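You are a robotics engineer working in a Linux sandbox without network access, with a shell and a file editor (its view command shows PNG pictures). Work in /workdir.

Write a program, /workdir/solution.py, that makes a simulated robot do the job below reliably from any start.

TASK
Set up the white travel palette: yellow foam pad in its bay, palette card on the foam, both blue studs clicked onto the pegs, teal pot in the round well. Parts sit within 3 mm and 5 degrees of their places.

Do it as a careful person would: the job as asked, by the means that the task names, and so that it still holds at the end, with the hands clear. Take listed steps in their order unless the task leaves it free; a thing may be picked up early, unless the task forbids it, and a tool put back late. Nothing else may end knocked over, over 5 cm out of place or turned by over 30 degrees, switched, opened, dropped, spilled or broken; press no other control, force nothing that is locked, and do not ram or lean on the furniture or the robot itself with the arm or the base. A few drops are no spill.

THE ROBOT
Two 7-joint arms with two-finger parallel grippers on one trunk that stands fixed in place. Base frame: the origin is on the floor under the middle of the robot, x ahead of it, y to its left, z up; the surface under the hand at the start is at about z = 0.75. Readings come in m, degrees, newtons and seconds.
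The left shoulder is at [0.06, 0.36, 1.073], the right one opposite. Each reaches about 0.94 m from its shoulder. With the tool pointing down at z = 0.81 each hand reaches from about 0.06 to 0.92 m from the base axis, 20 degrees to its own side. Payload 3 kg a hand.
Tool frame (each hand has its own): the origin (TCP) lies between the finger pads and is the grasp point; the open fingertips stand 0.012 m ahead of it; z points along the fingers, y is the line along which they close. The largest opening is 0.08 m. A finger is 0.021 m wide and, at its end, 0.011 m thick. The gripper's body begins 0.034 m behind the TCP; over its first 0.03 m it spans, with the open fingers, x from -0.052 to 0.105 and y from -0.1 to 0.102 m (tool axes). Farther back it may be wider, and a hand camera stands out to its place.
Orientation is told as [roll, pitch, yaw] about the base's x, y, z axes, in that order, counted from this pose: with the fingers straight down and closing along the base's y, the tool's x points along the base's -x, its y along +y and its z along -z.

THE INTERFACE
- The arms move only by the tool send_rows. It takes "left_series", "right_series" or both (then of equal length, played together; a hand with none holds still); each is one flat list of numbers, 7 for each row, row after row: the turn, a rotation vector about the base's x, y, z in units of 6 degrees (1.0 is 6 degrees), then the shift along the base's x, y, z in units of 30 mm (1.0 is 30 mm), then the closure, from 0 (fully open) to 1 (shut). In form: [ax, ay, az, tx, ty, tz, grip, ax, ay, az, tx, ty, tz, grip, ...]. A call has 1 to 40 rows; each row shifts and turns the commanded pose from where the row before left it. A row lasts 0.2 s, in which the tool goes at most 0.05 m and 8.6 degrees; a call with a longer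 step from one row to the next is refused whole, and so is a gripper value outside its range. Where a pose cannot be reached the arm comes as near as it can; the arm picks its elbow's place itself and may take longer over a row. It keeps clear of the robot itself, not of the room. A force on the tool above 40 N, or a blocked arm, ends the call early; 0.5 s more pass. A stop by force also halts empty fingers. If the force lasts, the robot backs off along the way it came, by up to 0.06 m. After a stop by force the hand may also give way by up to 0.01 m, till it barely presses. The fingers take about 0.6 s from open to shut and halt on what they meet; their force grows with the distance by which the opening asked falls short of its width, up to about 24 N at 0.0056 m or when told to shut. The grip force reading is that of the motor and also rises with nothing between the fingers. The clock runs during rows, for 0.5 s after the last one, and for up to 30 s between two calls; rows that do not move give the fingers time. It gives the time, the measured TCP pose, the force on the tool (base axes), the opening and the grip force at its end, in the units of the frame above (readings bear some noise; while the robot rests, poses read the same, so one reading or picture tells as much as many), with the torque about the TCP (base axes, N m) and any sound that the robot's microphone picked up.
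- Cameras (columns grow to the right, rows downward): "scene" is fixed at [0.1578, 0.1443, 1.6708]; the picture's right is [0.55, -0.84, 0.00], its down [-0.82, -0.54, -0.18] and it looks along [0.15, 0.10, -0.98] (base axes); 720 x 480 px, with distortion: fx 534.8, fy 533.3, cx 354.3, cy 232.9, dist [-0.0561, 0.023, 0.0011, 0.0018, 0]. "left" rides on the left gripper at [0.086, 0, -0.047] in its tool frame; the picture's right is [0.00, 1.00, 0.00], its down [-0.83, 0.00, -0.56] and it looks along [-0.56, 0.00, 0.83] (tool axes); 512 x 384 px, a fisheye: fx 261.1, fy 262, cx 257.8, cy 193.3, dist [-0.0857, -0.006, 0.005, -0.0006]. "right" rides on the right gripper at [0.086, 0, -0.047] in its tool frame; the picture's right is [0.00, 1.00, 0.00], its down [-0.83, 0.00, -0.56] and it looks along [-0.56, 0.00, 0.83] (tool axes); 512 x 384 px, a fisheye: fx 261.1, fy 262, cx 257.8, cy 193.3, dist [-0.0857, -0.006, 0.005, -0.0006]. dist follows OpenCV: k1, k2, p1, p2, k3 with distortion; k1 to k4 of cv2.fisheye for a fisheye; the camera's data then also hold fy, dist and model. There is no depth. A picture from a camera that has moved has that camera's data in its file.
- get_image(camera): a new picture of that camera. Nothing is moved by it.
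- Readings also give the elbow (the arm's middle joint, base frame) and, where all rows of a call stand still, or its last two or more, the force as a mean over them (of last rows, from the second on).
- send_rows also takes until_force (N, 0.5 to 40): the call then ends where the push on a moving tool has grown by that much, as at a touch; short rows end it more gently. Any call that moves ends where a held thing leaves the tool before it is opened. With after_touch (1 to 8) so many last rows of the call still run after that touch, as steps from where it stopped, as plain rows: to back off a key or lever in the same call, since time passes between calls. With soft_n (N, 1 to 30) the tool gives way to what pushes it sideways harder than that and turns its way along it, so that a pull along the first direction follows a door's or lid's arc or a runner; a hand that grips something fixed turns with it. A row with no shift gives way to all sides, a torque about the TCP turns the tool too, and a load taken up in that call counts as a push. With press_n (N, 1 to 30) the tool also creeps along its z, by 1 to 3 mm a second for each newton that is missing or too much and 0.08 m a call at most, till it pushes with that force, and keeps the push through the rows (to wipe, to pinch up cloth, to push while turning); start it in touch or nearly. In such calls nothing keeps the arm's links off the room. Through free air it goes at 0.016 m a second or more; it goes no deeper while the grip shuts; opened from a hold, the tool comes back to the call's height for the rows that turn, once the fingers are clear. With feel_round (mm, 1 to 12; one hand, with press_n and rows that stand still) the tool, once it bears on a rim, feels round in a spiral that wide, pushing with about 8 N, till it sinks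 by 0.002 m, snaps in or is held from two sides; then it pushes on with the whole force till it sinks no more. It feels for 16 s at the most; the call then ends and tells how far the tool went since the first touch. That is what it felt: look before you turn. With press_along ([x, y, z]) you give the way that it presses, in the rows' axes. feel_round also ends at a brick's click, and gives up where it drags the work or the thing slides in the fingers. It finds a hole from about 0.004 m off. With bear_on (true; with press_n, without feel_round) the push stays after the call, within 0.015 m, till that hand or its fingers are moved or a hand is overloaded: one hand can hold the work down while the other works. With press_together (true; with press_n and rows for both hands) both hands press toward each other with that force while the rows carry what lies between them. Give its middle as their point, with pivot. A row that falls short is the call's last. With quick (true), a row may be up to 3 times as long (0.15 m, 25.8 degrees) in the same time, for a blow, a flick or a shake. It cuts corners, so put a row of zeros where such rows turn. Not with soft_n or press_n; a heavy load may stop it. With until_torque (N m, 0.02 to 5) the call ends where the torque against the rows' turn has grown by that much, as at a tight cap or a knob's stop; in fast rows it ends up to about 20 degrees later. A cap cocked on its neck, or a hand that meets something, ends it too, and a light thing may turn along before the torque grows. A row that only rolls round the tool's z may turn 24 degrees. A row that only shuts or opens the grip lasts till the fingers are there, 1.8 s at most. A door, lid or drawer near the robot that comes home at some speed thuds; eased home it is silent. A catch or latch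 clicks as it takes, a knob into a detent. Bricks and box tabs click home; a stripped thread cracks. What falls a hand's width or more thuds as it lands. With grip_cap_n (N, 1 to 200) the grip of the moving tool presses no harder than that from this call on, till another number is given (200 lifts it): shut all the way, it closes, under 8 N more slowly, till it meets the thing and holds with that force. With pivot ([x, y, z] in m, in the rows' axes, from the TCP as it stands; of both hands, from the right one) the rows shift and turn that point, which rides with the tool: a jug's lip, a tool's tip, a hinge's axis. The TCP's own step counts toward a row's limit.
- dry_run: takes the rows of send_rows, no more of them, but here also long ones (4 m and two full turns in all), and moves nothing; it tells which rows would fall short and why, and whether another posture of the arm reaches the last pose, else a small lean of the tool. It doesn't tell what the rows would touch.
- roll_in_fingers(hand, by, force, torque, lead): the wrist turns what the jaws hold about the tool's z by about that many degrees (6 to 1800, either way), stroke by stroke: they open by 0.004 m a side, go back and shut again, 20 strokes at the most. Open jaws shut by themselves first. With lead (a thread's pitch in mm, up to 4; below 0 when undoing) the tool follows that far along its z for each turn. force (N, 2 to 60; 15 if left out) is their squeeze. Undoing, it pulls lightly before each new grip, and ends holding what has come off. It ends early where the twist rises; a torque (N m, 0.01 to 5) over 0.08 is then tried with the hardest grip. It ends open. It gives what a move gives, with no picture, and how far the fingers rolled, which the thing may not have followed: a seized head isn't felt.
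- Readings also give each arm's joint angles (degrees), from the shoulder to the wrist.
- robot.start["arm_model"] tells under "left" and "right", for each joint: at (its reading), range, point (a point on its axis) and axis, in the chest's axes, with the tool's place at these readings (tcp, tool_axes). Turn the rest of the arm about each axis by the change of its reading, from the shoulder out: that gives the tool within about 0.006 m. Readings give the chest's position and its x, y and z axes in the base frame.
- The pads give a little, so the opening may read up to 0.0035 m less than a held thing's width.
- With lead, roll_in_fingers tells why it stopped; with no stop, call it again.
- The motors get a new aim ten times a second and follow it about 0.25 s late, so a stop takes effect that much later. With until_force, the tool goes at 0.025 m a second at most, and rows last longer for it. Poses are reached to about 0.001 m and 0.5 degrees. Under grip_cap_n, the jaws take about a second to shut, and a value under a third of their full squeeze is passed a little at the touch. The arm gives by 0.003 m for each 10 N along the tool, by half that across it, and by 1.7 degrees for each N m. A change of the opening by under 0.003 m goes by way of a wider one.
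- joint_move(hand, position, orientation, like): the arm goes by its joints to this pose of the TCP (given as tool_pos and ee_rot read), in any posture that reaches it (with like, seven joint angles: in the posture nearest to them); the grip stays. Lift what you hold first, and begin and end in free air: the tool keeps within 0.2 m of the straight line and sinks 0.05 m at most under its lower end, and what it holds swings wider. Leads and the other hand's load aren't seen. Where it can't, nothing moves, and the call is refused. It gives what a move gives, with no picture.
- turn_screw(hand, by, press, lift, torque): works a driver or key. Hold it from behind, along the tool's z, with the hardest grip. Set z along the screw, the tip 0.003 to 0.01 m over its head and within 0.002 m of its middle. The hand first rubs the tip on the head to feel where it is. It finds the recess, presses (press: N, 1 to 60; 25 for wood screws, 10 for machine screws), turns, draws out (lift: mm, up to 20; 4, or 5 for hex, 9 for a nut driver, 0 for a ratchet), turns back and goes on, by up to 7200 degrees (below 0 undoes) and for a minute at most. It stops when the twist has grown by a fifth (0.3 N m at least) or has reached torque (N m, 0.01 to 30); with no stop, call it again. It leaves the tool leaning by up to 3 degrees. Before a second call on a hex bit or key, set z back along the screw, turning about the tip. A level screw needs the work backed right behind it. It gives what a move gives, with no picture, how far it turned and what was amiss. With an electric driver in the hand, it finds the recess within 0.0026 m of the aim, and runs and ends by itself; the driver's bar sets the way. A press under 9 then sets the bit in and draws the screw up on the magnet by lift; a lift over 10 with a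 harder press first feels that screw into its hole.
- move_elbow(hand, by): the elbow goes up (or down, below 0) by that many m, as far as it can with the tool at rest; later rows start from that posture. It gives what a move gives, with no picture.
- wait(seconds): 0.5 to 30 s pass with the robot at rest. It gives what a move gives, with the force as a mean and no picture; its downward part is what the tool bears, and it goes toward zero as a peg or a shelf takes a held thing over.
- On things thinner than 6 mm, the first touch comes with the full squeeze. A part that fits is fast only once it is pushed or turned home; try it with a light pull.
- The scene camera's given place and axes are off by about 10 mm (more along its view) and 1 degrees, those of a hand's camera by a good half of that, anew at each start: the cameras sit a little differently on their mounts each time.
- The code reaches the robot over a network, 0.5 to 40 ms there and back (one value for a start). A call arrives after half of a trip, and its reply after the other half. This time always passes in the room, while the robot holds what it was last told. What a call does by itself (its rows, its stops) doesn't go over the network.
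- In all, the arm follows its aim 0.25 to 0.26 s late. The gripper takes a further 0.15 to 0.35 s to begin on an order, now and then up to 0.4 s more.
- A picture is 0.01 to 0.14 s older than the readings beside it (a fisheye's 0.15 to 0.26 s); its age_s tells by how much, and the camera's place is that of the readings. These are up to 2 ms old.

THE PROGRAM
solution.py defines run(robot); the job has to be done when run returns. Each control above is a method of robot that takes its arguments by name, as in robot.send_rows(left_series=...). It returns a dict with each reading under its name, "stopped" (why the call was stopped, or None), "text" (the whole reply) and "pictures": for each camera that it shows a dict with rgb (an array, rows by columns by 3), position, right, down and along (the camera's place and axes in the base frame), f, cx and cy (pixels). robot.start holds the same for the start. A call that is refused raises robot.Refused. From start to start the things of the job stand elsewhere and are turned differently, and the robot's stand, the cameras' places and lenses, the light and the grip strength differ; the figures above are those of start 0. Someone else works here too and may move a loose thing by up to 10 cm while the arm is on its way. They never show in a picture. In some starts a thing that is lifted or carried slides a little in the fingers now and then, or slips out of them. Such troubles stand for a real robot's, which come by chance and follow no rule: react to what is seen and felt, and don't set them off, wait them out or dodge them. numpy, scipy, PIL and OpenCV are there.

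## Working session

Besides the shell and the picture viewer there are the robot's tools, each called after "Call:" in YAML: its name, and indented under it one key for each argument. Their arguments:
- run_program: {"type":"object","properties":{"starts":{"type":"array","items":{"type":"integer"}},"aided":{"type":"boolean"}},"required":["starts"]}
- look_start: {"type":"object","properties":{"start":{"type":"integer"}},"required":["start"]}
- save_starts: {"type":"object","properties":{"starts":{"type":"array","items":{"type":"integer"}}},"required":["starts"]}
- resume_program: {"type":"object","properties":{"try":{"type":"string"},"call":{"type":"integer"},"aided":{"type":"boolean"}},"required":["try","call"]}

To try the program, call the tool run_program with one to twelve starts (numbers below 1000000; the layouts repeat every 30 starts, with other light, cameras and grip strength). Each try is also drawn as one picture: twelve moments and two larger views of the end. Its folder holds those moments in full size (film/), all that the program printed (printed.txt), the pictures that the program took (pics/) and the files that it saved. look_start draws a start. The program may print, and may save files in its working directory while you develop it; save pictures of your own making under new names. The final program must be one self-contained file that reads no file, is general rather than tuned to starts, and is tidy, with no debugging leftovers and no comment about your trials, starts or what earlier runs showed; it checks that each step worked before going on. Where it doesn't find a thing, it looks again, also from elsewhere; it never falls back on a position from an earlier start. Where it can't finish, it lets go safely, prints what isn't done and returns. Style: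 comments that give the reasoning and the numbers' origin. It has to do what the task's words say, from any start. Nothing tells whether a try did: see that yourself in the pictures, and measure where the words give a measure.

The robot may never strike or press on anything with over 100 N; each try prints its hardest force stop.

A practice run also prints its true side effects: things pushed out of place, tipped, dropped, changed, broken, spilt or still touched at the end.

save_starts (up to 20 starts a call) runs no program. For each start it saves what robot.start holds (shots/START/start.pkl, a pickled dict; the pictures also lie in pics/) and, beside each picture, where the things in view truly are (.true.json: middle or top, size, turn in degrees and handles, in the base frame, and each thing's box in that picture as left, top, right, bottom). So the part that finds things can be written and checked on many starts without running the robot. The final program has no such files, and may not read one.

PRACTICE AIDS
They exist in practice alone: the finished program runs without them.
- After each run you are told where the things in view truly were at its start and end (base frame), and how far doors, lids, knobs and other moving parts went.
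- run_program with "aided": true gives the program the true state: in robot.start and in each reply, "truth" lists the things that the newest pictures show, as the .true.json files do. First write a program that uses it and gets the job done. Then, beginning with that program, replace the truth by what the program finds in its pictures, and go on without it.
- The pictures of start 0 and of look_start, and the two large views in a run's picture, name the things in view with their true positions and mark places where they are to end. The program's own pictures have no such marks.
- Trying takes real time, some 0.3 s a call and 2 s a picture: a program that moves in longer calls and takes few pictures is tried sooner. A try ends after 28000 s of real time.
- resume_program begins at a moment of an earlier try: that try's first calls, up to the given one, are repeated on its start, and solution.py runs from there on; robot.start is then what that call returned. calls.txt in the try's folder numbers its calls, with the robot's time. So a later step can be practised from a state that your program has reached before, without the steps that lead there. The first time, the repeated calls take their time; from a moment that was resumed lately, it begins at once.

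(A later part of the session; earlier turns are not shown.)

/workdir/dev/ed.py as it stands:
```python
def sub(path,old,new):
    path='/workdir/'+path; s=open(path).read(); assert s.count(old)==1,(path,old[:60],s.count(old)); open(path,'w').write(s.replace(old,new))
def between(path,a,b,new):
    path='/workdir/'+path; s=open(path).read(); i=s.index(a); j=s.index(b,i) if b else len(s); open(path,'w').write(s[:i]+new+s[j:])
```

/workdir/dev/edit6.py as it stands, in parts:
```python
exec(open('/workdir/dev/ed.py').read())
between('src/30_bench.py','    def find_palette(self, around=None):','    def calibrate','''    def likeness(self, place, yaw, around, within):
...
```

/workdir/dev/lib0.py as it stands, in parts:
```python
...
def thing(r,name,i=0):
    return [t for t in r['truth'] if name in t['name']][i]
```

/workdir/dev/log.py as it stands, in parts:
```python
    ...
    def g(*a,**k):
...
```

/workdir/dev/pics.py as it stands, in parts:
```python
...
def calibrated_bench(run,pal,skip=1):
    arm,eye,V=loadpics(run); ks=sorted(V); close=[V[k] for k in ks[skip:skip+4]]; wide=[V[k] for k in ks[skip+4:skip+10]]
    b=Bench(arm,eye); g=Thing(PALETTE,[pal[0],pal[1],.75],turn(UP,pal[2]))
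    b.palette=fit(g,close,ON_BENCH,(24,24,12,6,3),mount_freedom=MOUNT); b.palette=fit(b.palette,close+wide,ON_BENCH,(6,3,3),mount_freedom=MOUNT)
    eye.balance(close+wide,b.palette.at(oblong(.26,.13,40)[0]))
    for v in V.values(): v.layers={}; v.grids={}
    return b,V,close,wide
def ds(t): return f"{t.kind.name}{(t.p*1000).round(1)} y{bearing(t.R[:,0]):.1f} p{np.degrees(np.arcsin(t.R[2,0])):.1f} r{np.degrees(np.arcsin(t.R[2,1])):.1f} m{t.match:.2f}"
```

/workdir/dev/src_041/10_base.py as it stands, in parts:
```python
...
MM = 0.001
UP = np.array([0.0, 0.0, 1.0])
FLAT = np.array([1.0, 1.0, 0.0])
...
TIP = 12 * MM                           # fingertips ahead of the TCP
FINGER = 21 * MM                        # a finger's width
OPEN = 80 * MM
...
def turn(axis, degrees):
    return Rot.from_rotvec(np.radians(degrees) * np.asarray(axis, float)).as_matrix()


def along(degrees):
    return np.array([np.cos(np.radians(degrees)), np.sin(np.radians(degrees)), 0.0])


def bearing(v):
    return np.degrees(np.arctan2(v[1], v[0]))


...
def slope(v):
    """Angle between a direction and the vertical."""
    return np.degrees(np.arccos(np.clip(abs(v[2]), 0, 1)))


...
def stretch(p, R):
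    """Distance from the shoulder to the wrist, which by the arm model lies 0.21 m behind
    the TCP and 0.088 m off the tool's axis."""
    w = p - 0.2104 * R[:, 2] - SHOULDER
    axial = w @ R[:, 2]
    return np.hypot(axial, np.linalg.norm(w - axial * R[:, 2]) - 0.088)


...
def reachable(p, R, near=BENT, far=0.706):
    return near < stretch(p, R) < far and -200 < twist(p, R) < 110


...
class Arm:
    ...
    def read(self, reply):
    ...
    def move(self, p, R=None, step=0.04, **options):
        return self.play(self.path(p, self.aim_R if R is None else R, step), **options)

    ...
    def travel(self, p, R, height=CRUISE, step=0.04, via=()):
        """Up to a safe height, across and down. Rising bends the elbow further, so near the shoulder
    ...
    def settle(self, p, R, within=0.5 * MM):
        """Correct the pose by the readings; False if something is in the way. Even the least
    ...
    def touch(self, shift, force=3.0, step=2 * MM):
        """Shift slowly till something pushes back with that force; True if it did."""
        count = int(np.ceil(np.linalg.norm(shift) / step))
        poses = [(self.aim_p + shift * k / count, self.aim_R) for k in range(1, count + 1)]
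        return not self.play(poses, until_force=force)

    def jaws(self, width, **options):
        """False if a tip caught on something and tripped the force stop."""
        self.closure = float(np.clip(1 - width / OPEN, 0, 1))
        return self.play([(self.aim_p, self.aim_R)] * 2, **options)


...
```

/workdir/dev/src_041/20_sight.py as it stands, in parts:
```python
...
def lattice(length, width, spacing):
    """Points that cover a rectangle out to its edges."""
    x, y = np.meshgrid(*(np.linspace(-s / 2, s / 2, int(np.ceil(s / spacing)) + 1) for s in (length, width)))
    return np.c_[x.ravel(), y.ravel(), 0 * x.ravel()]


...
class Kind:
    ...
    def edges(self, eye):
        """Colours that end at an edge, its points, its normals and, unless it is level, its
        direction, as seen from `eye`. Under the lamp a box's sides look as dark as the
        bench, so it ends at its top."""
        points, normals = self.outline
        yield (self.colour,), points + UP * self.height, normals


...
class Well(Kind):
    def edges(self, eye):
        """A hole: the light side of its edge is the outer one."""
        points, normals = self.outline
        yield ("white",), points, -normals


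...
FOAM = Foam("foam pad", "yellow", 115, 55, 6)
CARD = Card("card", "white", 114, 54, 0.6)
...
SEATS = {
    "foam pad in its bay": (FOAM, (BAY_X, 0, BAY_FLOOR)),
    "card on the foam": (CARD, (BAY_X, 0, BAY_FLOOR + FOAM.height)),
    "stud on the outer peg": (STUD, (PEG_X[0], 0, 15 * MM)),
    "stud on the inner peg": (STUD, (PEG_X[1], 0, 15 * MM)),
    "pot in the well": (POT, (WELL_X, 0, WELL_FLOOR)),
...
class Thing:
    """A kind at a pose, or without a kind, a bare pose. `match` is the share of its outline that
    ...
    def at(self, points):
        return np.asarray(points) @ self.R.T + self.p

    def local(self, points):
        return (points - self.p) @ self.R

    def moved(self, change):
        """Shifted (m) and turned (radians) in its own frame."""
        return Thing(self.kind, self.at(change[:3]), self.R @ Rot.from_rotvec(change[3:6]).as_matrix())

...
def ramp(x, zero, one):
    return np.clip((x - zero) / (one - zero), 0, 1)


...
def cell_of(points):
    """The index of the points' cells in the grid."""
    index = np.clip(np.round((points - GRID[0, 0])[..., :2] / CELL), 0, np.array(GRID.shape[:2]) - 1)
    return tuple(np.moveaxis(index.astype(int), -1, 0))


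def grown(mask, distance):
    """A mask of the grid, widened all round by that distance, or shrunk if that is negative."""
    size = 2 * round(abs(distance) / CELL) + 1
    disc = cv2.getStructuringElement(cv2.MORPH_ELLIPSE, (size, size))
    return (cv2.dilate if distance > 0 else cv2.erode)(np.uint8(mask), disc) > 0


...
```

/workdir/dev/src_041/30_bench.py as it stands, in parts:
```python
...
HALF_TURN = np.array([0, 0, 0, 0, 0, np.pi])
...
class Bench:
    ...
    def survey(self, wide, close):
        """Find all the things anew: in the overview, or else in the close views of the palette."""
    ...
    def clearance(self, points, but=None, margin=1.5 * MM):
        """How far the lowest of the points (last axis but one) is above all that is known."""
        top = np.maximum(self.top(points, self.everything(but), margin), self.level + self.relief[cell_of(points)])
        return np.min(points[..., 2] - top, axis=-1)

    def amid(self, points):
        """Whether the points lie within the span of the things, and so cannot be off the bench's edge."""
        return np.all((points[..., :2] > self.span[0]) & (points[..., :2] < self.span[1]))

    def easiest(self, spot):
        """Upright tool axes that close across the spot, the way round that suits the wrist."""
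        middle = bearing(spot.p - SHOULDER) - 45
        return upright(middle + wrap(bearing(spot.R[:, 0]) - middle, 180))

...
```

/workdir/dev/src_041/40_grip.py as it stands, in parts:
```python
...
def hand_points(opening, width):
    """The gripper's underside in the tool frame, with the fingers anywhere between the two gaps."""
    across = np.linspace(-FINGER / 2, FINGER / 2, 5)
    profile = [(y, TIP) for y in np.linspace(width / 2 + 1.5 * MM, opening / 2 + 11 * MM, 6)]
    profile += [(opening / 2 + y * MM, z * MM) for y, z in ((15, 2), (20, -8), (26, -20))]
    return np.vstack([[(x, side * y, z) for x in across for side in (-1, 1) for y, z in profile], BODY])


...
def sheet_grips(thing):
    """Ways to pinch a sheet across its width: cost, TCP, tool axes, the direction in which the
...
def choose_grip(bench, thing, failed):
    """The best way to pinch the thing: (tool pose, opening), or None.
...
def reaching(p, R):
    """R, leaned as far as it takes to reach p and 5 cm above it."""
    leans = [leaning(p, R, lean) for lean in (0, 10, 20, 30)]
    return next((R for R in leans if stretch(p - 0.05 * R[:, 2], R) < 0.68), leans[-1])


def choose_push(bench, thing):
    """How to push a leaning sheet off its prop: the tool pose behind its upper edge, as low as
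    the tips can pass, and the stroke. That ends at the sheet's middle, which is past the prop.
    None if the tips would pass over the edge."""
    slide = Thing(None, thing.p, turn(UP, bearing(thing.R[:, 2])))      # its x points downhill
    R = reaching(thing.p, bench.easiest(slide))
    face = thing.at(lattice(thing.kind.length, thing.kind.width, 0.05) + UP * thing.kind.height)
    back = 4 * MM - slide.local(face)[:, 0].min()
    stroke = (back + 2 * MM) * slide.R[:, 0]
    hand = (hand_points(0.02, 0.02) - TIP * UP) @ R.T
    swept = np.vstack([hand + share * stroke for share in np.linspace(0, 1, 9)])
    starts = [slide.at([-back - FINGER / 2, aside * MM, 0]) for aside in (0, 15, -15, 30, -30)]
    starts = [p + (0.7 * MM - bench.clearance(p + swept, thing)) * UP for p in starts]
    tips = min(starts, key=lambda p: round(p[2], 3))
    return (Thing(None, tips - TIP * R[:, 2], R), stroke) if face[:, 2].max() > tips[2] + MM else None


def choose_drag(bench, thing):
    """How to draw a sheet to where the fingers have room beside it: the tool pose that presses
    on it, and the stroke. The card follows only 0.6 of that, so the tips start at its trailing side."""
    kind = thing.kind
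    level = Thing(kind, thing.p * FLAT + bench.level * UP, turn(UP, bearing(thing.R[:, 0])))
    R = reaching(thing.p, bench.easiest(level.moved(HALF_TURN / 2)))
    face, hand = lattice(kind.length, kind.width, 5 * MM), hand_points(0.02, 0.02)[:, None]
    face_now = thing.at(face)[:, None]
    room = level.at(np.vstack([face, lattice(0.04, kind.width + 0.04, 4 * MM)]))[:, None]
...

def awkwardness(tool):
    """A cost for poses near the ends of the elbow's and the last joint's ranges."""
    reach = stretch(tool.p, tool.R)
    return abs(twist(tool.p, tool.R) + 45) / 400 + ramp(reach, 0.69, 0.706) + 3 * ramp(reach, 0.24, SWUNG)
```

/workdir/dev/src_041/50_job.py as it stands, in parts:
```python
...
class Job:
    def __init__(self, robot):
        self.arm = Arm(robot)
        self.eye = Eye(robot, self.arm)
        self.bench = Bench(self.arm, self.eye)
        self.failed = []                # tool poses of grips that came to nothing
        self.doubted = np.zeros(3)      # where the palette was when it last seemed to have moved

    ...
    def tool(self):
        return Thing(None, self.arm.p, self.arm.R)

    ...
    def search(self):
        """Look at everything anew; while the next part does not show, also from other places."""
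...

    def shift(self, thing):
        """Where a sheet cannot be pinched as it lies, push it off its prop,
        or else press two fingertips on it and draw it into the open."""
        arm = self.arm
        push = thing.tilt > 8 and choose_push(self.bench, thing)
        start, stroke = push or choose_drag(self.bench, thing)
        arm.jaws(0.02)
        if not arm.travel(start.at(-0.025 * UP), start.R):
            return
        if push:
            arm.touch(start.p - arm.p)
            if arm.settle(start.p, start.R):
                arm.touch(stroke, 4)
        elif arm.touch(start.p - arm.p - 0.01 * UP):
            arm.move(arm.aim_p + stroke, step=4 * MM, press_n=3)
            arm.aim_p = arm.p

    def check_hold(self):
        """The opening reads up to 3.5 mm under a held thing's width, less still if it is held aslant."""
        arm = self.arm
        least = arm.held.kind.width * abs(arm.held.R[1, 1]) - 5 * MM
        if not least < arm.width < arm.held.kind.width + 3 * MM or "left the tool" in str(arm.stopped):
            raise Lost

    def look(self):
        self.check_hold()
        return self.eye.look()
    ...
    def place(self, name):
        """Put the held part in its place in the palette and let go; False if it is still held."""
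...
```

View /workdir/runs/042_start466/film.png

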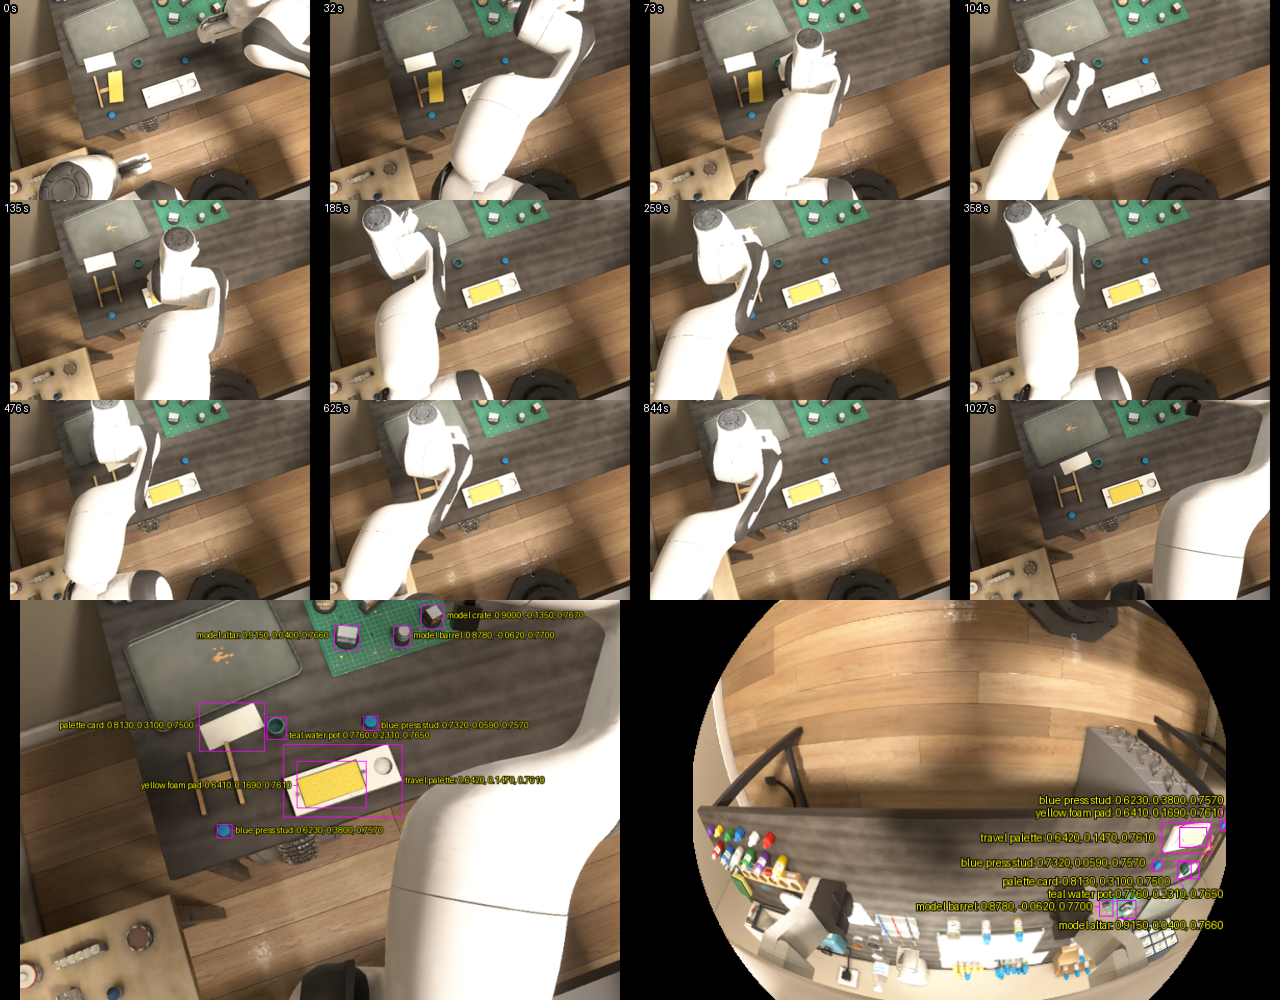

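```bash
cd /workdir && grep -E "advance|close_up ->|choose_.* ->|!!|  \* |jaws|mat\[|lid\[|SHORT|held" runs/042_start493/log.txt | awk '{t=substr($0,2,6)+0; if (t>200 && t<700) print}' | sed -E 's/stopped in row [0-9]+ \(left hand\): the force on the tool changed by as muc?h? */touch /; s/ +/ /g; s/\[ /[/g' | cut -c1-140 | head -90
```

```text
[202.3] jaws 80.0 -> 80.1 at [653.8 166.3 816. ] [0.4 -0.1 0.8]
[202.3] advance card on the foam
[217.3] close_up -> card[840.3 140.8 759.7] y2.2 p0.8 r19.5 m1.00 ERR[-0.7 -0.3 1. ] 0.2
[217.3] choose_grip -> (tool[832.3 140.3 764.8] yaw 2 lean 20.8 st 0.664, 66.0)
[230.8] jaws 66.0 -> 65.9 at [849.1 159.4 860.5] [-1.3 1. -0.3]
[238.8] * touch [832.4 140.2 764.9] [-1.0, -0.9, 0.7] w 65.9
[244.5] jaws 0 -> 38.3 at [833.9 140.5 769.6] [-1.2 0.8 8.2]
[244.5] !! Lost in pick 
[246.8] jaws 62.0 -> 62.0 at [834.2 141.2 770.4] [0.2 -0.5 -0.3]
[283.1] lid[952.4 305. 749.9] y91.8 p0.0 r0.0 m0.62
[283.1] cutting mat[940. -35. 749.9] y91.9 p0.0 r0.0 m0.68 ERR[-5. 5. 0.4] 1.9
[283.1] advance card on the foam
[308.8] close_up -> card[842. 133.9 757.9] y1.5 p0.0 r17.1 m1.00 ERR[0. -0.2 0.2] 0.5
[308.8] choose_grip -> (tool[814.1 133. 762.8] yaw 2 lean 5.0 st 0.691, 66.0)
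[308.8] choose_push -> (tool[822. 174.8 769.8] yaw -88 lean 20.0 st 0.644, [0.8 -31.6 0. ])
[326.6] jaws 20.0 -> 20.1 at [813.9 140.5 849.3] [0.8 0.9 0.8]
[335.8] * touch [822.6 174.6 769.2] [0.3, 0.6, 0.6] w 20.1
[339.9] * touch [824.1 150.3 770.6] [-0.5, 0.0, -0.4] w 20.1
[339.9] !! Lost in advance 
[378.8] lid[952.7 305. 749.9] y91.8 p0.0 r0.0 m0.62
[378.8] cutting mat[940. -40. 749.9] y91.9 p0.0 r0.0 m0.68 ERR[-8. 4. 0.4] 0.9
[378.8] advance card on the foam
[401.6] close_up -> card[840.6 116. 756.5] y11.3 p-0.1 r13.4 m1.00 ERR[-0.4 -0.1 -0.2] 0.3
[401.6] choose_grip -> (tool[797.5 107.3 761.9] yaw 11 lean 0.0 st 0.699, 66.0)
[411.9] jaws 66.0 -> 66.8 at [856.8 132.6 868.2] [-0.6 -0.3 -0.1]
[421.2] * touch [797.5 106.9 762. ] [-0.8, 0.3, -0.1] w 66.7
[426.9] jaws 0 -> 36.1 at [799.5 108.5 766.5] [-0.3 2.7 6.3]
[426.9] !! Lost in pick 
[428.7] jaws 62.0 -> 62.4 at [799.3 108.5 766. ] [-0.6 -0.8 -1. ]
[464.6] lid[952.4 305.2 749.9] y91.7 p0.0 r0.0 m0.63
[464.6] cutting mat[945. -40. 749.9] y91.9 p0.0 r0.0 m0.68 ERR[-5. 7. 0.4] -0.1
[464.6] advance card on the foam
[486.5] close_up -> card[840.4 110.7 756.2] y14.6 p1.1 r10.3 m1.00 ERR[0.4 -0.3 0.5] 0.6
[486.5] choose_grip -> (tool[801.6 100.6 761.9] yaw -165 lean 0.0 st 0.705, 66.0)
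[486.5] choose_push -> (tool[814.8 156.3 769.9] yaw -82 lean 20.0 st 0.642, [5.6 -38. 0. ])
[496.2] jaws 20.0 -> 19.9 at [823.3 115.9 834.1] [-0.8 1. -0.4]
[511.8] * touch [817.2 137.1 769.8] [-0.5, -0.8, -0.2] w 19.9
[511.8] !! Lost in advance 
[550.8] lid[952.6 305.3 749.9] y91.7 p0.0 r0.0 m0.62
[550.8] cutting mat[945. -45. 749.9] y91.9 p0.0 r0.0 m0.68 ERR[-7. 5. 0.4] -0.1
[550.8] advance card on the foam
[575.6] close_up -> card[838.5 105.9 756.3] y21.4 p0.1 r12.8 m1.00 ERR[-0.5 -0.2 0.6] 0.4
[575.6] choose_grip -> (tool[797.6 89.7 761.9] yaw 21 lean 0.0 st 0.705, 66.0)
[585.9] jaws 66.0 -> 66.2 at [855.3 123.3 868.3] [-0.2 0.3 -0.1]
[595.0] * touch [797.5 89.7 762.1] [-0.3, 0.1, 0.9] w 66.1
[600.7] jaws 0 -> 35.9 at [799.1 90.2 766.7] [-1.4 3.1 8.3]
[600.7] !! Lost in pick 
[602.5] jaws 62.0 -> 61.6 at [799.8 89.9 766.3] [0.2 0. 0.2]
[638.5] lid[952.6 305.3 749.9] y91.6 p0.0 r0.0 m0.65
[638.5] cutting mat[950. -50. 749.9] y94.8 p0.0 r0.0 m0.66 ERR[-7. 6. 0.4] 1.8
[638.5] advance card on the foam
[662.7] close_up -> card[842.4 100. 749.9] y21.9 p-0.1 r0.1 m1.00 ERR[0.4 0. 0.2] -0.1
[662.7] choose_grip -> (tool[801.6 83.6 762.8] yaw -158 lean 4.9 st 0.698, 66.0)
[673.3] jaws 66.0 -> 66.5 at [797.1 116.2 841.1] [0.2 0.4 0.6]
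[681.5] * touch [802.1 83.9 762.9] [-0.1, 0.3, -0.6] w 66.5
[683.2] jaws 50.0 -> 53.5 at [802. 83.9 762.9] [-0.2 -0.1 1.1]
[684.1] jaws 0 -> 53.5 at [802. 83.9 762.9] [-0.5 1.2 0.4]
[685.5] held [42.2 0. 16.8] [5.2 -0. ] w 53.5
[690.3] held [44. 0. 17.] [5.2 -0. ] w 53.5
[698.8] jaws 62.0 -> 62.2 at [656. 122.1 778.1] [0.1 0.4 0.2]
```

```bash
cd /workdir && cat dev/strip.py; cat dev/pics.py; cat dev/off.py | head -60
```

```text
# low pictures (pick / hold / hover) of a run, with times
import sys,glob,json,os,numpy as np,cv2
run=sys.argv[1]; t0,t1=map(float,sys.argv[2:4]); zmax=float(sys.argv[4]) if len(sys.argv)>4 else .895
T={int(l.split()[0]):float(l.split()[1]) for l in open(f'/workdir/runs/{run}/calls.txt')}
fs=sorted(glob.glob(f'/workdir/runs/{run}/pics/*_left.png'),key=lambda f:int(os.path.basename(f).split('_')[0]))[1:]
G=[float(l.split()[1]) for l in open(f'/workdir/runs/{run}/calls.txt') if 'get_image' in l]
ims=[]
for f,t in zip(fs,G):
    j=json.load(open(f[:-4]+'.json'))
    if t0<=t<=t1 and j['position'][2]<zmax:
        im=cv2.resize(cv2.imread(f)[40:360,96:416],(180,180),interpolation=cv2.INTER_AREA); cv2.putText(im,f"{t:.0f}s #{os.path.basename(f).split('_')[0]}",(2,12),0,.45,(0,0,255),1); ims.append(im)
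print(len(fs),len(G),len(ims))
while len(ims)%9: ims.append(ims[0]*0)
cv2.imwrite('/workdir/dev/v.png',np.vstack([np.hstack(ims[i:i+9]) for i in range(0,len(ims),9)]))
# views from the pics/ folder of any run (no log needed)
exec(open('/workdir/dev/off.py').read())
import json,os
from PIL import Image
def loadpics(run):
    d=f'/workdir/runs/{run}/pics/'; V={}
    def pic(f):
        j=json.load(open(f[:-4]+'.json')); j={k:(np.array(v) if isinstance(v,list) else v) for k,v in j.items()}; j['rgb']=np.array(Image.open(f).convert('RGB')); return j
    fs=sorted(glob.glob(d+'*_left.png'),key=lambda f:int(os.path.basename(f).split('_')[0]))
    axes=lambda j:Rot.from_matrix(np.array([j[k] for k in('right','down','along')]).T).as_matrix()
    p0=pic(fs[0]); R0=axes(p0)@Rot.from_matrix(EYE_AXES).as_matrix().T
    arm=types.SimpleNamespace(p=p0['position']-R0@EYE,R=R0,width=.08,held=None,popped=False)
    eye=Eye(types.SimpleNamespace(start={'pictures':{'left':p0}}),arm); m=eye.mount
    for f in fs[1:]:
        j=pic(f); arm.R=axes(j)@m.R.T; arm.p=j['position']-arm.R@m.p
        V[int(os.path.basename(f).split('_')[0])]=View(eye,j['rgb'])
    return arm,eye,V
def calibrated_bench(run,pal,skip=1):
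    arm,eye,V=loadpics(run); ks=sorted(V); close=[V[k] for k in ks[skip:skip+4]]; wide=[V[k] for k in ks[skip+4:skip+10]]
    b=Bench(arm,eye); g=Thing(PALETTE,[pal[0],pal[1],.75],turn(UP,pal[2]))
    b.palette=fit(g,close,ON_BENCH,(24,24,12,6,3),mount_freedom=MOUNT); b.palette=fit(b.palette,close+wide,ON_BENCH,(6,3,3),mount_freedom=MOUNT)
    eye.balance(close+wide,b.palette.at(oblong(.26,.13,40)[0]))
    for v in V.values(): v.layers={}; v.grids={}
    return b,V,close,wide
def ds(t): return f"{t.kind.name}{(t.p*1000).round(1)} y{bearing(t.R[:,0]):.1f} p{np.degrees(np.arcsin(t.R[2,0])):.1f} r{np.degrees(np.arcsin(t.R[2,1])):.1f} m{t.match:.2f}"
# offline harness
import sys,glob,pickle,types,time,numpy as np,cv2
np.set_printoptions(suppress=True,linewidth=200,precision=2)
for f in sorted(glob.glob('/workdir/src/*.py')): exec(compile(open(f).read(),f,'exec'))
FILES=sorted(glob.glob('/workdir/runs/01[01]_start*/data.pkl'))
def load(f):
    D=pickle.load(open(f,'rb')); v0=D['views'][0]
    arm=types.SimpleNamespace(p=v0['p'],R=v0['R'],width=.08,held=None)
    eye=Eye(types.SimpleNamespace(start={'pictures':{'left':v0['pic']}}),arm)
    V=[]
    for v in D['views']:
        arm.p,arm.R=v['p'],v['R']; w=View(eye,v['pic']['rgb']); w.tag=v['tag']; V.append(w)
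    return eye,V,D['seen'],int(f.split('start')[1].split('/')[0])
def draw(view,things,box=None,zoom=1):
    im=cv2.resize(view.rgb.astype(np.uint8),None,fx=zoom,fy=zoom,interpolation=cv2.INTER_CUBIC)
    for t in things:
        for _,pts,*_ in t.kind.edges(t.local(view.place)):
            for u in view.project(t.at(pts)): cv2.circle(im,tuple(int(round(a)) for a in (u+.5)*zoom-.5),1,(255,0,0),-1)
    if box is not None:
        c=((view.project(things[0].middle)+.5)*zoom).astype(int); im=cv2.getRectSubPix(im,(box,box) if np.isscalar(box) else box,tuple(map(float,c)))
    return im
def show(ims,cols,out='/workdir/dev/v.png'):
    ims=list(ims)
    while len(ims)%cols: ims.append(ims[0]*0)
    cv2.imwrite(out,np.vstack([np.hstack(ims[i:i+cols]) for i in range(0,len(ims),cols)])[...,::-1])
def calibrated(f):
    eye,V,seen,n=load(f); t=seen['travel palette']
    pal=Thing(PALETTE,[t['centre'][0]+.003,t['centre'][1]-.002,.75],turn(UP,t['yaw']+1))
    pal=fit(pal,V[2:6],(20,20,0,0,0,10),(24,24,12,6,3),mount_freedom=(8,8,8,1,1,1))
    pal=fit(pal,V[1:],(20,20,0,0,0,10),(6,3,3),mount_freedom=(8,8,8,1,1,1))
    eye.balance(V[2:6],pal.at(oblong(.26,.13,40)[0]))
    for v in V: v.layers={}
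    return eye,V,seen,n,pal
def ortho(v,c,yaw,z,w,h,res):
    u,t=np.meshgrid(np.arange(-w/2,w/2,res),-np.arange(-h/2,h/2,res))
    X=np.stack([u,t,0*u],-1)@turn(UP,yaw).T+[c[0],c[1],z]
    px=v.project(X).astype(np.float32)
    return cv2.remap(v.rgb,px[...,0],px[...,1],cv2.INTER_CUBIC).clip(0,255).astype(np.uint8)

NAMES={'palette':['travel palette'],'foam pad':['yellow foam pad'],'card':['palette card'],'stud':['stud0','stud1'],'pot':['teal water pot'],'pad rest':['pad rest'],'lid':['palette lid'],'cutting mat':['work mat']}
def err(t,seen):
    c=[seen[k] for k in NAMES[t.kind.name] if k in seen]
    if not c: return np.full(3,999.),0,0
    tr=min(c,key=lambda a:np.linalg.norm(np.array(a['centre'])-t.middle))
    return (t.middle-tr['centre'])*1000, 0 if t.kind.is_round else wrap(bearing(t.R[:,0])-tr['yaw']-(90 if t.kind is REST else 0),180), tr['tilt']

def loadrun(run):
    D=pickle.load(open(f'/workdir/runs/{run}/data.pkl','rb'))['views']; v0=D[0]
    arm=types.SimpleNamespace(p=v0['p'],R=v0['R'],width=.08,held=None)
    eye=Eye(types.SimpleNamespace(start={'pictures':{'left':v0['pic']}}),arm)
    eye.mount=Thing(None,*D[-1]['mount']); eye.cast=D[-1]['cast']; V=[]
    for v in D:
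        h=v.get('held'); arm.held=h and Thing({k.name:k for k in (FOAM,CARD,STUD,POT)}[h[0]],h[1],h[2])
        arm.p,arm.R,arm.width=v['p'],v['R'],v['width']; w=View(eye,v['pic']['rgb']); w.tag=v['tag']; w.truth=v['truth']; V.append(w)
    return V
TN={PALETTE:'travel palette',FOAM:'yellow foam pad',CARD:'palette card',STUD:'blue press stud',POT:'teal water pot',REST:'pad rest',LID:'palette lid'}
def true(view,kind,near=None):
    c=[a for a in view.truth if a['name']==TN[kind]]
    if not c: return None
    a=min(c,key=lambda a:np.linalg.norm(np.array(a['centre'])-(view.tool.p if near is None else near)))
```

```bash
cd /workdir && cat > dev/rolled.py <<'EOF'
import glob,re,sys,numpy as np
rows=[]
for f in sorted(glob.glob('/workdir/runs/0[2-9]*_start*/log.txt')):
    run=f.split('/')[-2]
    if int(run[:3])<26: continue
    L=open(f).read().split('\n')
    for i,l in enumerate(L):
        m=re.search(r'\]\s+pick card\[\s*([-\d.]+)\s+([-\d.]+)\s+([-\d.]+)\s*\] y([-\d.]+) p([-\d.]+) r([-\d.]+).*lean ([\d.]+)',l)
        if not m: continue
        x,y,z,yaw,p,r,lean=map(float,m.groups())
        res=None; closed=False
        for k in L[i+1:i+60]:
            if 'jaws 0 ->' in k or 'jaws 50' in k: closed=True
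            if '!! Lost' in k: res=False; break
            if 'ready_to_seat' in k: res=True; break
        low=z-750-27*abs(np.sin(np.radians(r)))-57*abs(np.sin(np.radians(p)))
        if closed and abs(r)>5: rows.append((abs(r),abs(p),low,lean,res,run))
rows.sort()
for r in rows: print('roll %.0f pitch %.0f low %.1f lean %.0f'%r[:4],r[4],r[5][:3],int(r[5].split('start')[1])%30)
EOF
python3 dev/rolled.py | awk '{printf "%s | ", $0; if (NR%2==0) print ""}' | sed 's/roll /r/g; s/pitch /p/g; s/True/OK/g; s/False/--/g'
```

```text
r5 p5 low 0.0 lean 8 OK 026 14 | r6 p8 low -0.1 lean 9 OK 033 4 | 
r6 p5 low 0.0 lean 8 -- 026 14 | r6 p10 low -0.0 lean 11 OK 042 15 | 
r6 p6 low 0.3 lean 8 OK 027 27 | r7 p4 low 0.1 lean 7 OK 026 5 | 
r7 p4 low 0.1 lean 7 OK 040 5 | r10 p2 low 0.3 lean 10 -- 033 11 | 
r11 p8 low 4.8 lean 14 OK 033 8 | r11 p8 low 7.5 lean 14 OK 033 10 | 
r11 p8 low 5.0 lean 14 OK 029 29 | r12 p3 low 0.1 lean 12 OK 040 23 | 
r12 p8 low 0.1 lean 14 OK 027 18 | r12 p8 low 0.1 lean 14 OK 028 18 | 
r12 p8 low 0.1 lean 14 OK 028 18 | r12 p8 low 0.1 lean 14 OK 028 18 | 
r12 p3 low 0.0 lean 9 OK 027 23 | r12 p2 low 10.7 lean 12 OK 033 20 | 
r12 p8 low 0.1 lean 14 OK 028 18 | r12 p6 low -0.2 lean 14 OK 033 11 | 
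r13 p5 low 8.7 lean 14 OK 033 8 | r13 p0 low 0.2 lean 0 -- 042 13 | 
r13 p2 low -0.1 lean 4 -- 042 16 | r13 p1 low -0.1 lean 4 -- 042 16 | 
r13 p4 low 8.8 lean 14 OK 033 8 | r13 p2 low -0.3 lean 4 OK 029 16 | 
r13 p5 low -0.0 lean 14 OK 033 24 | r13 p0 low 0.1 lean 0 -- 042 13 | 
r13 p3 low 7.9 lean 14 OK 033 24 | r13 p5 low -0.0 lean 14 OK 032 24 | 
r14 p5 low 0.0 lean 14 OK 027 24 | r14 p2 low 10.6 lean 14 OK 033 4 | 
r14 p5 low 0.0 lean 15 OK 031 24 | r14 p1 low -0.1 lean 14 -- 033 20 | 
r14 p2 low -0.1 lean 5 -- 042 16 | r14 p2 low 0.1 lean 2 -- 042 16 | 
r14 p2 low -0.1 lean 2 -- 029 16 | r15 p2 low -0.0 lean 12 OK 032 8 | 
r15 p0 low 0.2 lean 0 -- 027 22 | r16 p0 low 0.1 lean 0 -- 029 7 | 
r16 p0 low 0.1 lean 0 -- 042 7 | r16 p2 low 0.0 lean 13 OK 032 4 | 
r16 p1 low -0.1 lean 13 -- 033 11 | r16 p2 low 0.0 lean 13 OK 026 14 | 
r17 p3 low -0.0 lean 17 OK 029 1 | r17 p0 low 0.2 lean 5 -- 027 22 | 
r17 p0 low -0.1 lean 5 -- 042 13 | r18 p1 low -0.0 lean 12 -- 032 20 | 
r18 p1 low -0.0 lean 12 -- 032 24 | r18 p0 low 0.1 lean 10 OK 029 13 | 
r18 p1 low 0.1 lean 12 -- 032 24 | r18 p2 low 0.1 lean 12 -- 032 4 | 
r18 p1 low -0.1 lean 12 -- 032 8 | r19 p1 low -0.1 lean 13 -- 032 8 | 
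r20 p0 low -0.0 lean 15 -- 029 13 | r20 p1 low -0.1 lean 21 -- 042 13 | 
r20 p0 low 0.1 lean 20 -- 027 22 | r21 p2 low -0.1 lean 28 -- 032 10 | 
r21 p0 low -0.2 lean 25 -- 042 13 | r21 p0 low -0.0 lean 25 -- 040 13 | 
r21 p0 low 0.1 lean 25 -- 042 13 | r21 p3 low 0.1 lean 12 OK 032 8 | 
r22 p2 low -0.1 lean 12 -- 032 8 | r22 p2 low -0.0 lean 13 -- 032 4 | 
r22 p2 low -0.1 lean 17 -- 032 10 | r22 p2 low 0.1 lean 13 -- 033 17 | 
r22 p2 low 0.0 lean 13 -- 032 20 | r22 p2 low 0.0 lean 13 -- 032 10 | 
```

```bash
cd /workdir && cat > /tmp/e1.py <<'EOF'
exec(open('/workdir/dev/ed.py').read())
G='/workdir/src/40_grip.py'; J='/workdir/src/50_job.py'
sub(G,'''    R = reaching(thing.p, bench.easiest(slide))
    face = thing.at(lattice(thing.kind.length, thing.kind.width, 0.05) + UP * thing.kind.height)
    back = 4 * MM - slide.local(face)[:, 0].min()
''','''    face = thing.at(lattice(thing.kind.length, thing.kind.width, 0.05) + UP * thing.kind.height)
    back = 4 * MM - slide.local(face)[:, 0].min()
    R = reaching(max(thing.p, slide.at([-back - FINGER / 2, 0, 0]), key=radius), bench.easiest(slide))
''')
s=open(G).read()
a=s.index('def choose_drag'); b=s.index('def awkwardness')
s=s[:a]+'''def lies_flat(bench, thing):
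    """On the bench, or on the 3 mm of the mat or the lid's floor."""
    return thing.p[2] < bench.level + 4.5 * MM and thing.tilt < 4


def choose_drag(bench, thing):
    """How to draw a sheet to where the fingers have room beside it: the tool pose that presses
    on it, the stroke, and whether that gets it there. The card follows only 0.6 of the stroke,
    so the tips start at its trailing side."""
    kind, flat = thing.kind, lies_flat(bench, thing)
    lying = Thing(kind, thing.p * FLAT + (thing.p[2] if flat else bench.level) * UP, turn(UP, bearing(thing.R[:, 0])))
    R = reaching(thing.p, bench.easiest(lying.moved(HALF_TURN / 2)))
    face = thing.at(lattice(kind.length, kind.width, 5 * MM))[:, None]
    hand = hand_points(0.02, 0.02)[:, None]
    area = lattice(kind.length, kind.width + 0.04, 4 * MM)
    # Room for the sheet, and for the fingers at its middle or else at one of its ends.
    needs = [(abs(area[:, 1]) < kind.width / 2) | (abs(area[:, 0] - s) < 0.018) for s in (0, -0.04, 0.04)]
    area = lying.at(area)
    firm = grown(bench.bare & bench.hull, -5 * MM)

    def way(shift):
        start = np.clip(-shift @ thing.R, [-0.03, -0.012, 0], [0.03, 0.012, 0]) * flat
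        press = Thing(None, thing.at(start + UP * kind.height) - TIP * R[:, 2], R)
        stroke = shift / (0.6 if kind is CARD else 0.9)
        in_the_way = np.mean([bench.clearance(face + share * shift, thing, 0) < -1.5 * MM
                              for share in np.linspace(0.1, 1, 7)])
        taken = bench.clearance(area[:, None] + shift, thing) < -1.5 * MM
        lacks = [np.mean(taken[need]) for need in needs]
        bumps = np.mean([bench.clearance(press.at(hand) + share * stroke, thing) < -5 * MM for share in (0, 0.5, 1)])
        safe = bench.amid(area[needs[0]] + shift)
        able = (safe or firm[cell_of(thing.p + stroke)]) and reachable(press.p + stroke, R)
        # Drawn against the palette, the card slides under it and is pinned.
        cost = 300 * (in_the_way + bumps) + 30 * lacks[0] + 5 * (min(lacks) > 0) + 20 * (not safe) + 100 * (not able)
        return cost + np.linalg.norm(shift) / 0.1, press, stroke, min(lacks) == 0

    # What a sheet is propped on may come along, and that must stay within 5 cm of its place.
    distances = (0.015, 0.03, 0.05, 0.08) if flat else (0.015,)
    ways = (way(distance * along(yaw)) for distance in distances for yaw in range(0, 360, 15))
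    return min(ways, key=lambda w: w[0])[1:]


def choose_spread(bench, thing):
    """Where to open the fingers just above a flat sheet, so that they nudge aside what hems it in:
    the tool pose at which they meet the least, or None. They reach 24 mm past its edges."""
    hand = hand_points(OPEN, 0.02)[:, None]
    ways = [(cost, Thing(None, p + (bite + 1.5 * MM) * up, R)) for cost, p, R, up, bite, _ in sheet_grips(thing)
            if cost < 4 and abs(R[2, 1]) < np.sin(np.radians(1.6)) and reachable(p, R) and lies_flat(bench, thing)]
    costs = [cost + np.sum(bench.clearance(tool.at(hand), thing) < 0) / 3 + awkwardness(tool) for cost, tool in ways]
    return ways[np.argmin(costs)][1] if ways else None


'''+s[b:]
open(G,'w').write(s)
s=open(J).read()
a=s.index('    def shift(self, thing):'); b=s.index('    def check_hold')
s=s[:a]+'''    def shift(self, thing):
        """Where a sheet cannot be pinched as it lies, push it off its prop, or else press two
        fingertips on it and draw it into the open. If there is no way out for it, or three
        shifts have not helped, the fingers make room instead."""
        arm, bench = self.arm, self.bench
        self.shifts += 1
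        push = thing.tilt > 8 and choose_push(bench, thing)
        start, stroke, frees = (*push, True) if push else choose_drag(bench, thing)
        spread = (not frees or self.shifts % 4 == 0) and choose_spread(bench, thing)
        start = spread or start
        arm.jaws(0.02)
        if not arm.travel(start.at(-0.025 * UP), start.R):
            return
        if spread:
            if not arm.touch(start.p - arm.p) and arm.settle(start.p, start.R):
                for opening in np.linspace(0.04, OPEN, 9):      # gently, so that nothing skids on
                    arm.jaws(opening)
        elif push:
            arm.touch(start.p - arm.p)
            if arm.settle(start.p, start.R):
                arm.touch(stroke, 4)
        elif arm.touch(start.p - arm.p - 0.01 * UP):
            arm.move(arm.aim_p + stroke, step=4 * MM, press_n=3)
            arm.aim_p = arm.p

'''+s[b:]
open(J,'w').write(s)
sub(J,'''        self.doubted = np.zeros(3) ''','''        self.shifts = 0                 # how often a sheet has been shifted to get at it
        self.doubted = np.zeros(3) ''')
EOF
python3 /tmp/e1.py && cat > dev/f1.py <<'EOF'
exec(open('/workdir/dev/pics.py').read())
b,V,close,wide=calibrated_bench('042_start466',(.642,.147,-90),skip=2)
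b.survey(wide,close)
for t in b.things: print(ds(t))
b.things=[t for t in b.things if t.kind not in (FOAM,CARD)]; b.seated=[list(SEATS)[0]]
def show1(x,y,yaw,z=.75,roll=0):
    c=Thing(CARD,[x,y,z],turn(UP,yaw)@turn([1,0,0],roll)); b.things.append(c)
    t0=time.time(); g=choose_grip(b,c,[]); t1=time.time(); d=choose_drag(b,c); t2=time.time(); s=choose_spread(b,c); t3=time.time()
    print((x,y,yaw,z),'grip',g and (g[0].p*1000).round(),'drag',(d[1]*600).round(),d[2],'spread',s and ((s.p*1000).round(1),round(slope(s.R[:,2]))),'%.1f %.1f %.1f s'%(t1-t0,t2-t1,t3-t2))
    if roll: p=choose_push(b,c); print('  push',p[0].p,stretch(p[0].p,p[0].R),slope(p[0].R[:,2]),p[1]*1000)
    b.things.remove(c)
show1(.8176,.3629,96.3); show1(.8176,.3629,96.3,.7515); show1(.8204,.2918,97.2); show1(.8168,.279,97.2); show1(.814,.310,96); show1(.888,.30,95,.753); show1(.8248,.3655,88.7,.7574,-12.8)
show1(.71,.12,90)
EOF
python3 dev/f1.py
```

```text
Traceback (most recent call last):
  File "/tmp/e1.py", line 3, in <module>
    sub(G,'''    R = reaching(thing.p, bench.easiest(slide))
    ~~~^^^^^^^^^^^^^^^^^^^^^^^^^^^^^^^^^^^^^^^^^^^^^^^^^^^^^
  File "<string>", line 2, in sub
FileNotFoundError: [Errno 2] No such file or directory: '/workdir//workdir/src/40_grip.py'
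python3.13: can't open file '/workdir/dev/f1.py': [Errno 2] No such file or directory
```

```bash
cd /workdir && sed -i "s#G='/workdir/src/40_grip.py'; J='/workdir/src/50_job.py'#G='src/40_grip.py'; J='src/50_job.py'#" /tmp/e1.py && python3 /tmp/e1.py && cat > dev/f1.py <<'EOF'
exec(open('/workdir/dev/pics.py').read())
b,V,close,wide=calibrated_bench('042_start466',(.642,.147,-90),skip=2)
b.survey(wide,close)
for t in b.things: print(ds(t))
b.things=[t for t in b.things if t.kind not in (FOAM,CARD)]; b.seated=[list(SEATS)[0]]
def show1(x,y,yaw,z=.75,roll=0):
    c=Thing(CARD,[x,y,z],turn(UP,yaw)@turn([1,0,0],roll)); b.things.append(c)
    t0=time.time(); g=choose_grip(b,c,[]); t1=time.time(); d=choose_drag(b,c); t2=time.time(); s=choose_spread(b,c); t3=time.time()
    print((x,y,yaw,z),'grip',g and (g[0].p*1000).round(),'drag',(d[1]*600).round(),d[2],'spread',s and ((s.p*1000).round(1),round(slope(s.R[:,2]))),'%.1f %.1f %.1f s'%(t1-t0,t2-t1,t3-t2))
    if roll: p=choose_push(b,c); print('  push',p[0].p,stretch(p[0].p,p[0].R),slope(p[0].R[:,2]),p[1]*1000)
    b.things.remove(c)
show1(.8176,.3629,96.3); show1(.8176,.3629,96.3,.7515); show1(.8204,.2918,97.2); show1(.8168,.279,97.2); show1(.814,.310,96); show1(.888,.30,95,.753); show1(.8248,.3655,88.7,.7574,-12.8)
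show1(.71,.12,90)
EOF
python3 dev/f1.py
```

```text
foam pad[717.3 333.7 764.5] y165.9 p-3.8 r16.9 m0.99
card[832.5 364.7 757.9] y87.5 p1.8 r-12.7 m1.00
stud[731.8  57.8 750.2] y-0.0 p4.2 r0.3 m0.90
stud[621.6 378.4 750.8] y-0.2 p-5.7 r-4.3 m0.85
pot[773.9 231.2 749.6] y0.1 p-2.0 r3.5 m0.73
pad rest[721.5 365.9 750. ] y177.8 p0.0 r0.0 m0.89
lid[959.7 303.8 750. ] y94.9 p0.0 r0.0 m0.58
cutting mat[935. -35. 750.] y91.9 p0.0 r0.0 m0.69
(0.8176, 0.3629, 96.3, 0.75) grip None drag [ -0. -80.   0.] False spread (array([815. , 386.8, 765. ]), 5) 35.9 2.2 1.5 s
(0.8176, 0.3629, 96.3, 0.7515) grip None drag [ -0. -80.   0.] False spread (array([815. , 386.8, 765.6]), 0) 32.8 1.9 1.4 s
(0.8204, 0.2918, 97.2, 0.75) grip None drag [-7. 13.  0.] False spread (array([820.4, 291.8, 765.7]), 10) 30.8 1.7 0.9 s
(0.8168, 0.279, 97.2, 0.75) grip None drag [ -0. -15.   0.] False spread (array([814.8, 294.9, 765. ]), 5) 29.9 2.0 1.7 s
(0.814, 0.31, 96, 0.75) grip None drag [ -0. -15.   0.] False spread (array([813.6, 314. , 765. ]), 5) 31.2 2.3 1.6 s
(0.888, 0.3, 95, 0.753) grip None drag [15. 26.  0.] False spread None 2.1 1.7 0.1 s
(0.8248, 0.3655, 88.7, 0.7574) grip [823. 366. 769.] drag [-14.  -4.   0.] False spread None 43.8 0.3 0.1 sTraceback (most recent call last):
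  File "/workdir/dev/f1.py", line 12, in <module>
    show1(.8176,.3629,96.3); show1(.8176,.3629,96.3,.7515); show1(.8204,.2918,97.2); show1(.8168,.279,97.2); show1(.814,.310,96); show1(.888,.30,95,.753); show1(.8248,.3655,88.7,.7574,-12.8)
                                                                                                                                                           ~~~~~^^^^^^^^^^^^^^^^^^^^^^^^^^^^^^
  File "/workdir/dev/f1.py", line 10, in show1
    if roll: p=choose_push(b,c); print('  push',p[0].p,stretch(p[0].p,p[0].R),slope(p[0].R[:,2]),p[1]*1000)
                                                ~^^^
TypeError: 'NoneType' object is not subscriptable
```

```bash
cd /workdir && cat > /tmp/e2.py <<'EOF'
exec(open('/workdir/dev/ed.py').read())
G='src/40_grip.py'
sub(G,'''    return (Thing(None, tips - TIP * R[:, 2], R), stroke) if face[:, 2].max() > tips[2] + MM else None
''','''    front = tips + FINGER / 2 * R[:, 0] * np.sign(R[:, 0] @ stroke)
    return (Thing(None, tips - TIP * R[:, 2], R), stroke) if face[:, 2].max() > front[2] + MM else None
''')
sub(G,'''"""How to draw a sheet to where the fingers have room beside it: the tool pose that presses
    on it, the stroke, and whether that gets it there. The card follows only 0.6 of the stroke,
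    so the tips start at its trailing side."""''','''"""How to draw a sheet to where the fingers reach and have room beside it: the tool pose that
    presses on it, the stroke, and whether there is room at its end. The card follows only 0.6 of
    the stroke, so the tips start at its trailing side."""''')
sub(G,'''    firm = grown(bench.bare & bench.hull, -5 * MM)

    def way''','''    pinches = [bench.easiest(lying) @ turn([0, 1, 0], pitch) for pitch in (-20, 0, 20)]
    firm = grown(bench.bare & bench.hull, -5 * MM)

    def way''')
sub(G,'''        # Drawn against the palette, the card slides under it and is pinned.
        cost = 300 * (in_the_way + bumps) + 30 * lacks[0] + 5 * (min(lacks) > 0) + 20 * (not safe) + 100 * (not able)
        return cost + np.linalg.norm(shift) / 0.1, press, stroke, min(lacks) == 0
''','''        too_far = ramp(min(stretch(lying.p + shift + TIP * UP, axes) for axes in pinches), 0.69, 0.79)
        # Drawn against the palette, the card slides under it and is pinned.
        harm = 300 * (in_the_way + bumps) + 20 * (not safe) + 100 * (not able)
        want = 30 * lacks[0] + 5 * (min(lacks) > 0) + 40 * too_far
        return harm + want + np.linalg.norm(shift) / 0.1, press, stroke, min(lacks) == 0
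''')
EOF
python3 /tmp/e2.py && cat > dev/f1.py <<'EOF'
exec(open('/workdir/dev/pics.py').read())
b,V,close,wide=calibrated_bench('042_start466',(.642,.147,-90),skip=2)
b.survey(wide,close)
b.things=[t for t in b.things if t.kind not in (FOAM,CARD)]; b.seated=[list(SEATS)[0]]
def show1(x,y,yaw,z=.75,roll=0,grip=False):
    c=Thing(CARD,[x,y,z],turn(UP,yaw)@turn([1,0,0],roll)); b.things.append(c)
    t0=time.time(); g=grip and choose_grip(b,c,[]); t1=time.time(); d=choose_drag(b,c); t2=time.time(); s=choose_spread(b,c); t3=time.time()
    print((x,y,yaw,z),'grip',g and (g[0].p*1000).round(),'drag',(d[1]*600).round(),d[2],'spread',s and ((s.p*1000).round(1),round(slope(s.R[:,2]))),'%.1f %.1f %.1f s'%(t1-t0,t2-t1,t3-t2))
    if roll: p=choose_push(b,c); print('  push',p and (p[0].p,stretch(p[0].p,p[0].R),slope(p[0].R[:,2]),p[1]*1000))
    b.things.remove(c)
show1(.8176,.3629,96.3); show1(.8204,.2918,97.2); show1(.888,.30,95,.753); show1(.8248,.3655,88.7,.7574,-12.8)
show1(.71,.15,90); show1(.81,.05,70,grip=True); show1(.83,.12,70,grip=True); show1(.80,-.05,60,grip=True)
EOF
python3 dev/f1.py
```

```text
(0.8176, 0.3629, 96.3, 0.75) grip False drag [ -0. -80.   0.] False spread (array([815. , 386.8, 765. ]), 5) 0.0 2.2 1.5 s
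(0.8204, 0.2918, 97.2, 0.75) grip False drag [-7. 13.  0.] False spread (array([820.4, 291.8, 765.7]), 10) 0.0 2.2 1.0 s
(0.888, 0.3, 95, 0.753) grip False drag [ 0. 15.  0.] False spread None 0.0 1.5 0.1 s
(0.8248, 0.3655, 88.7, 0.7574) grip False drag [-14.  -4.   0.] False spread None 0.0 0.3 0.1 s
  push (array([0.86, 0.36, 0.78]), np.float64(0.6882167522123119), np.float64(9.999999999999975), array([-32.19,   0.73,   0.  ]))
(0.71, 0.15, 90, 0.75) grip False drag [30.  0.  0.] True spread (array([710. , 150. , 764.1]), 0) 0.0 2.0 1.3 s
(0.81, 0.05, 70, 0.75) grip None drag [-40.  69.   0.] True spread None 7.9 2.1 0.1 s
(0.83, 0.12, 70, 0.75) grip None drag [-77.  21.   0.] True spread None 8.8 1.7 0.1 s
(0.8, -0.05, 60, 0.75) grip None drag [-77.  21.   0.] True spread None 0.3 2.3 0.1 s
```

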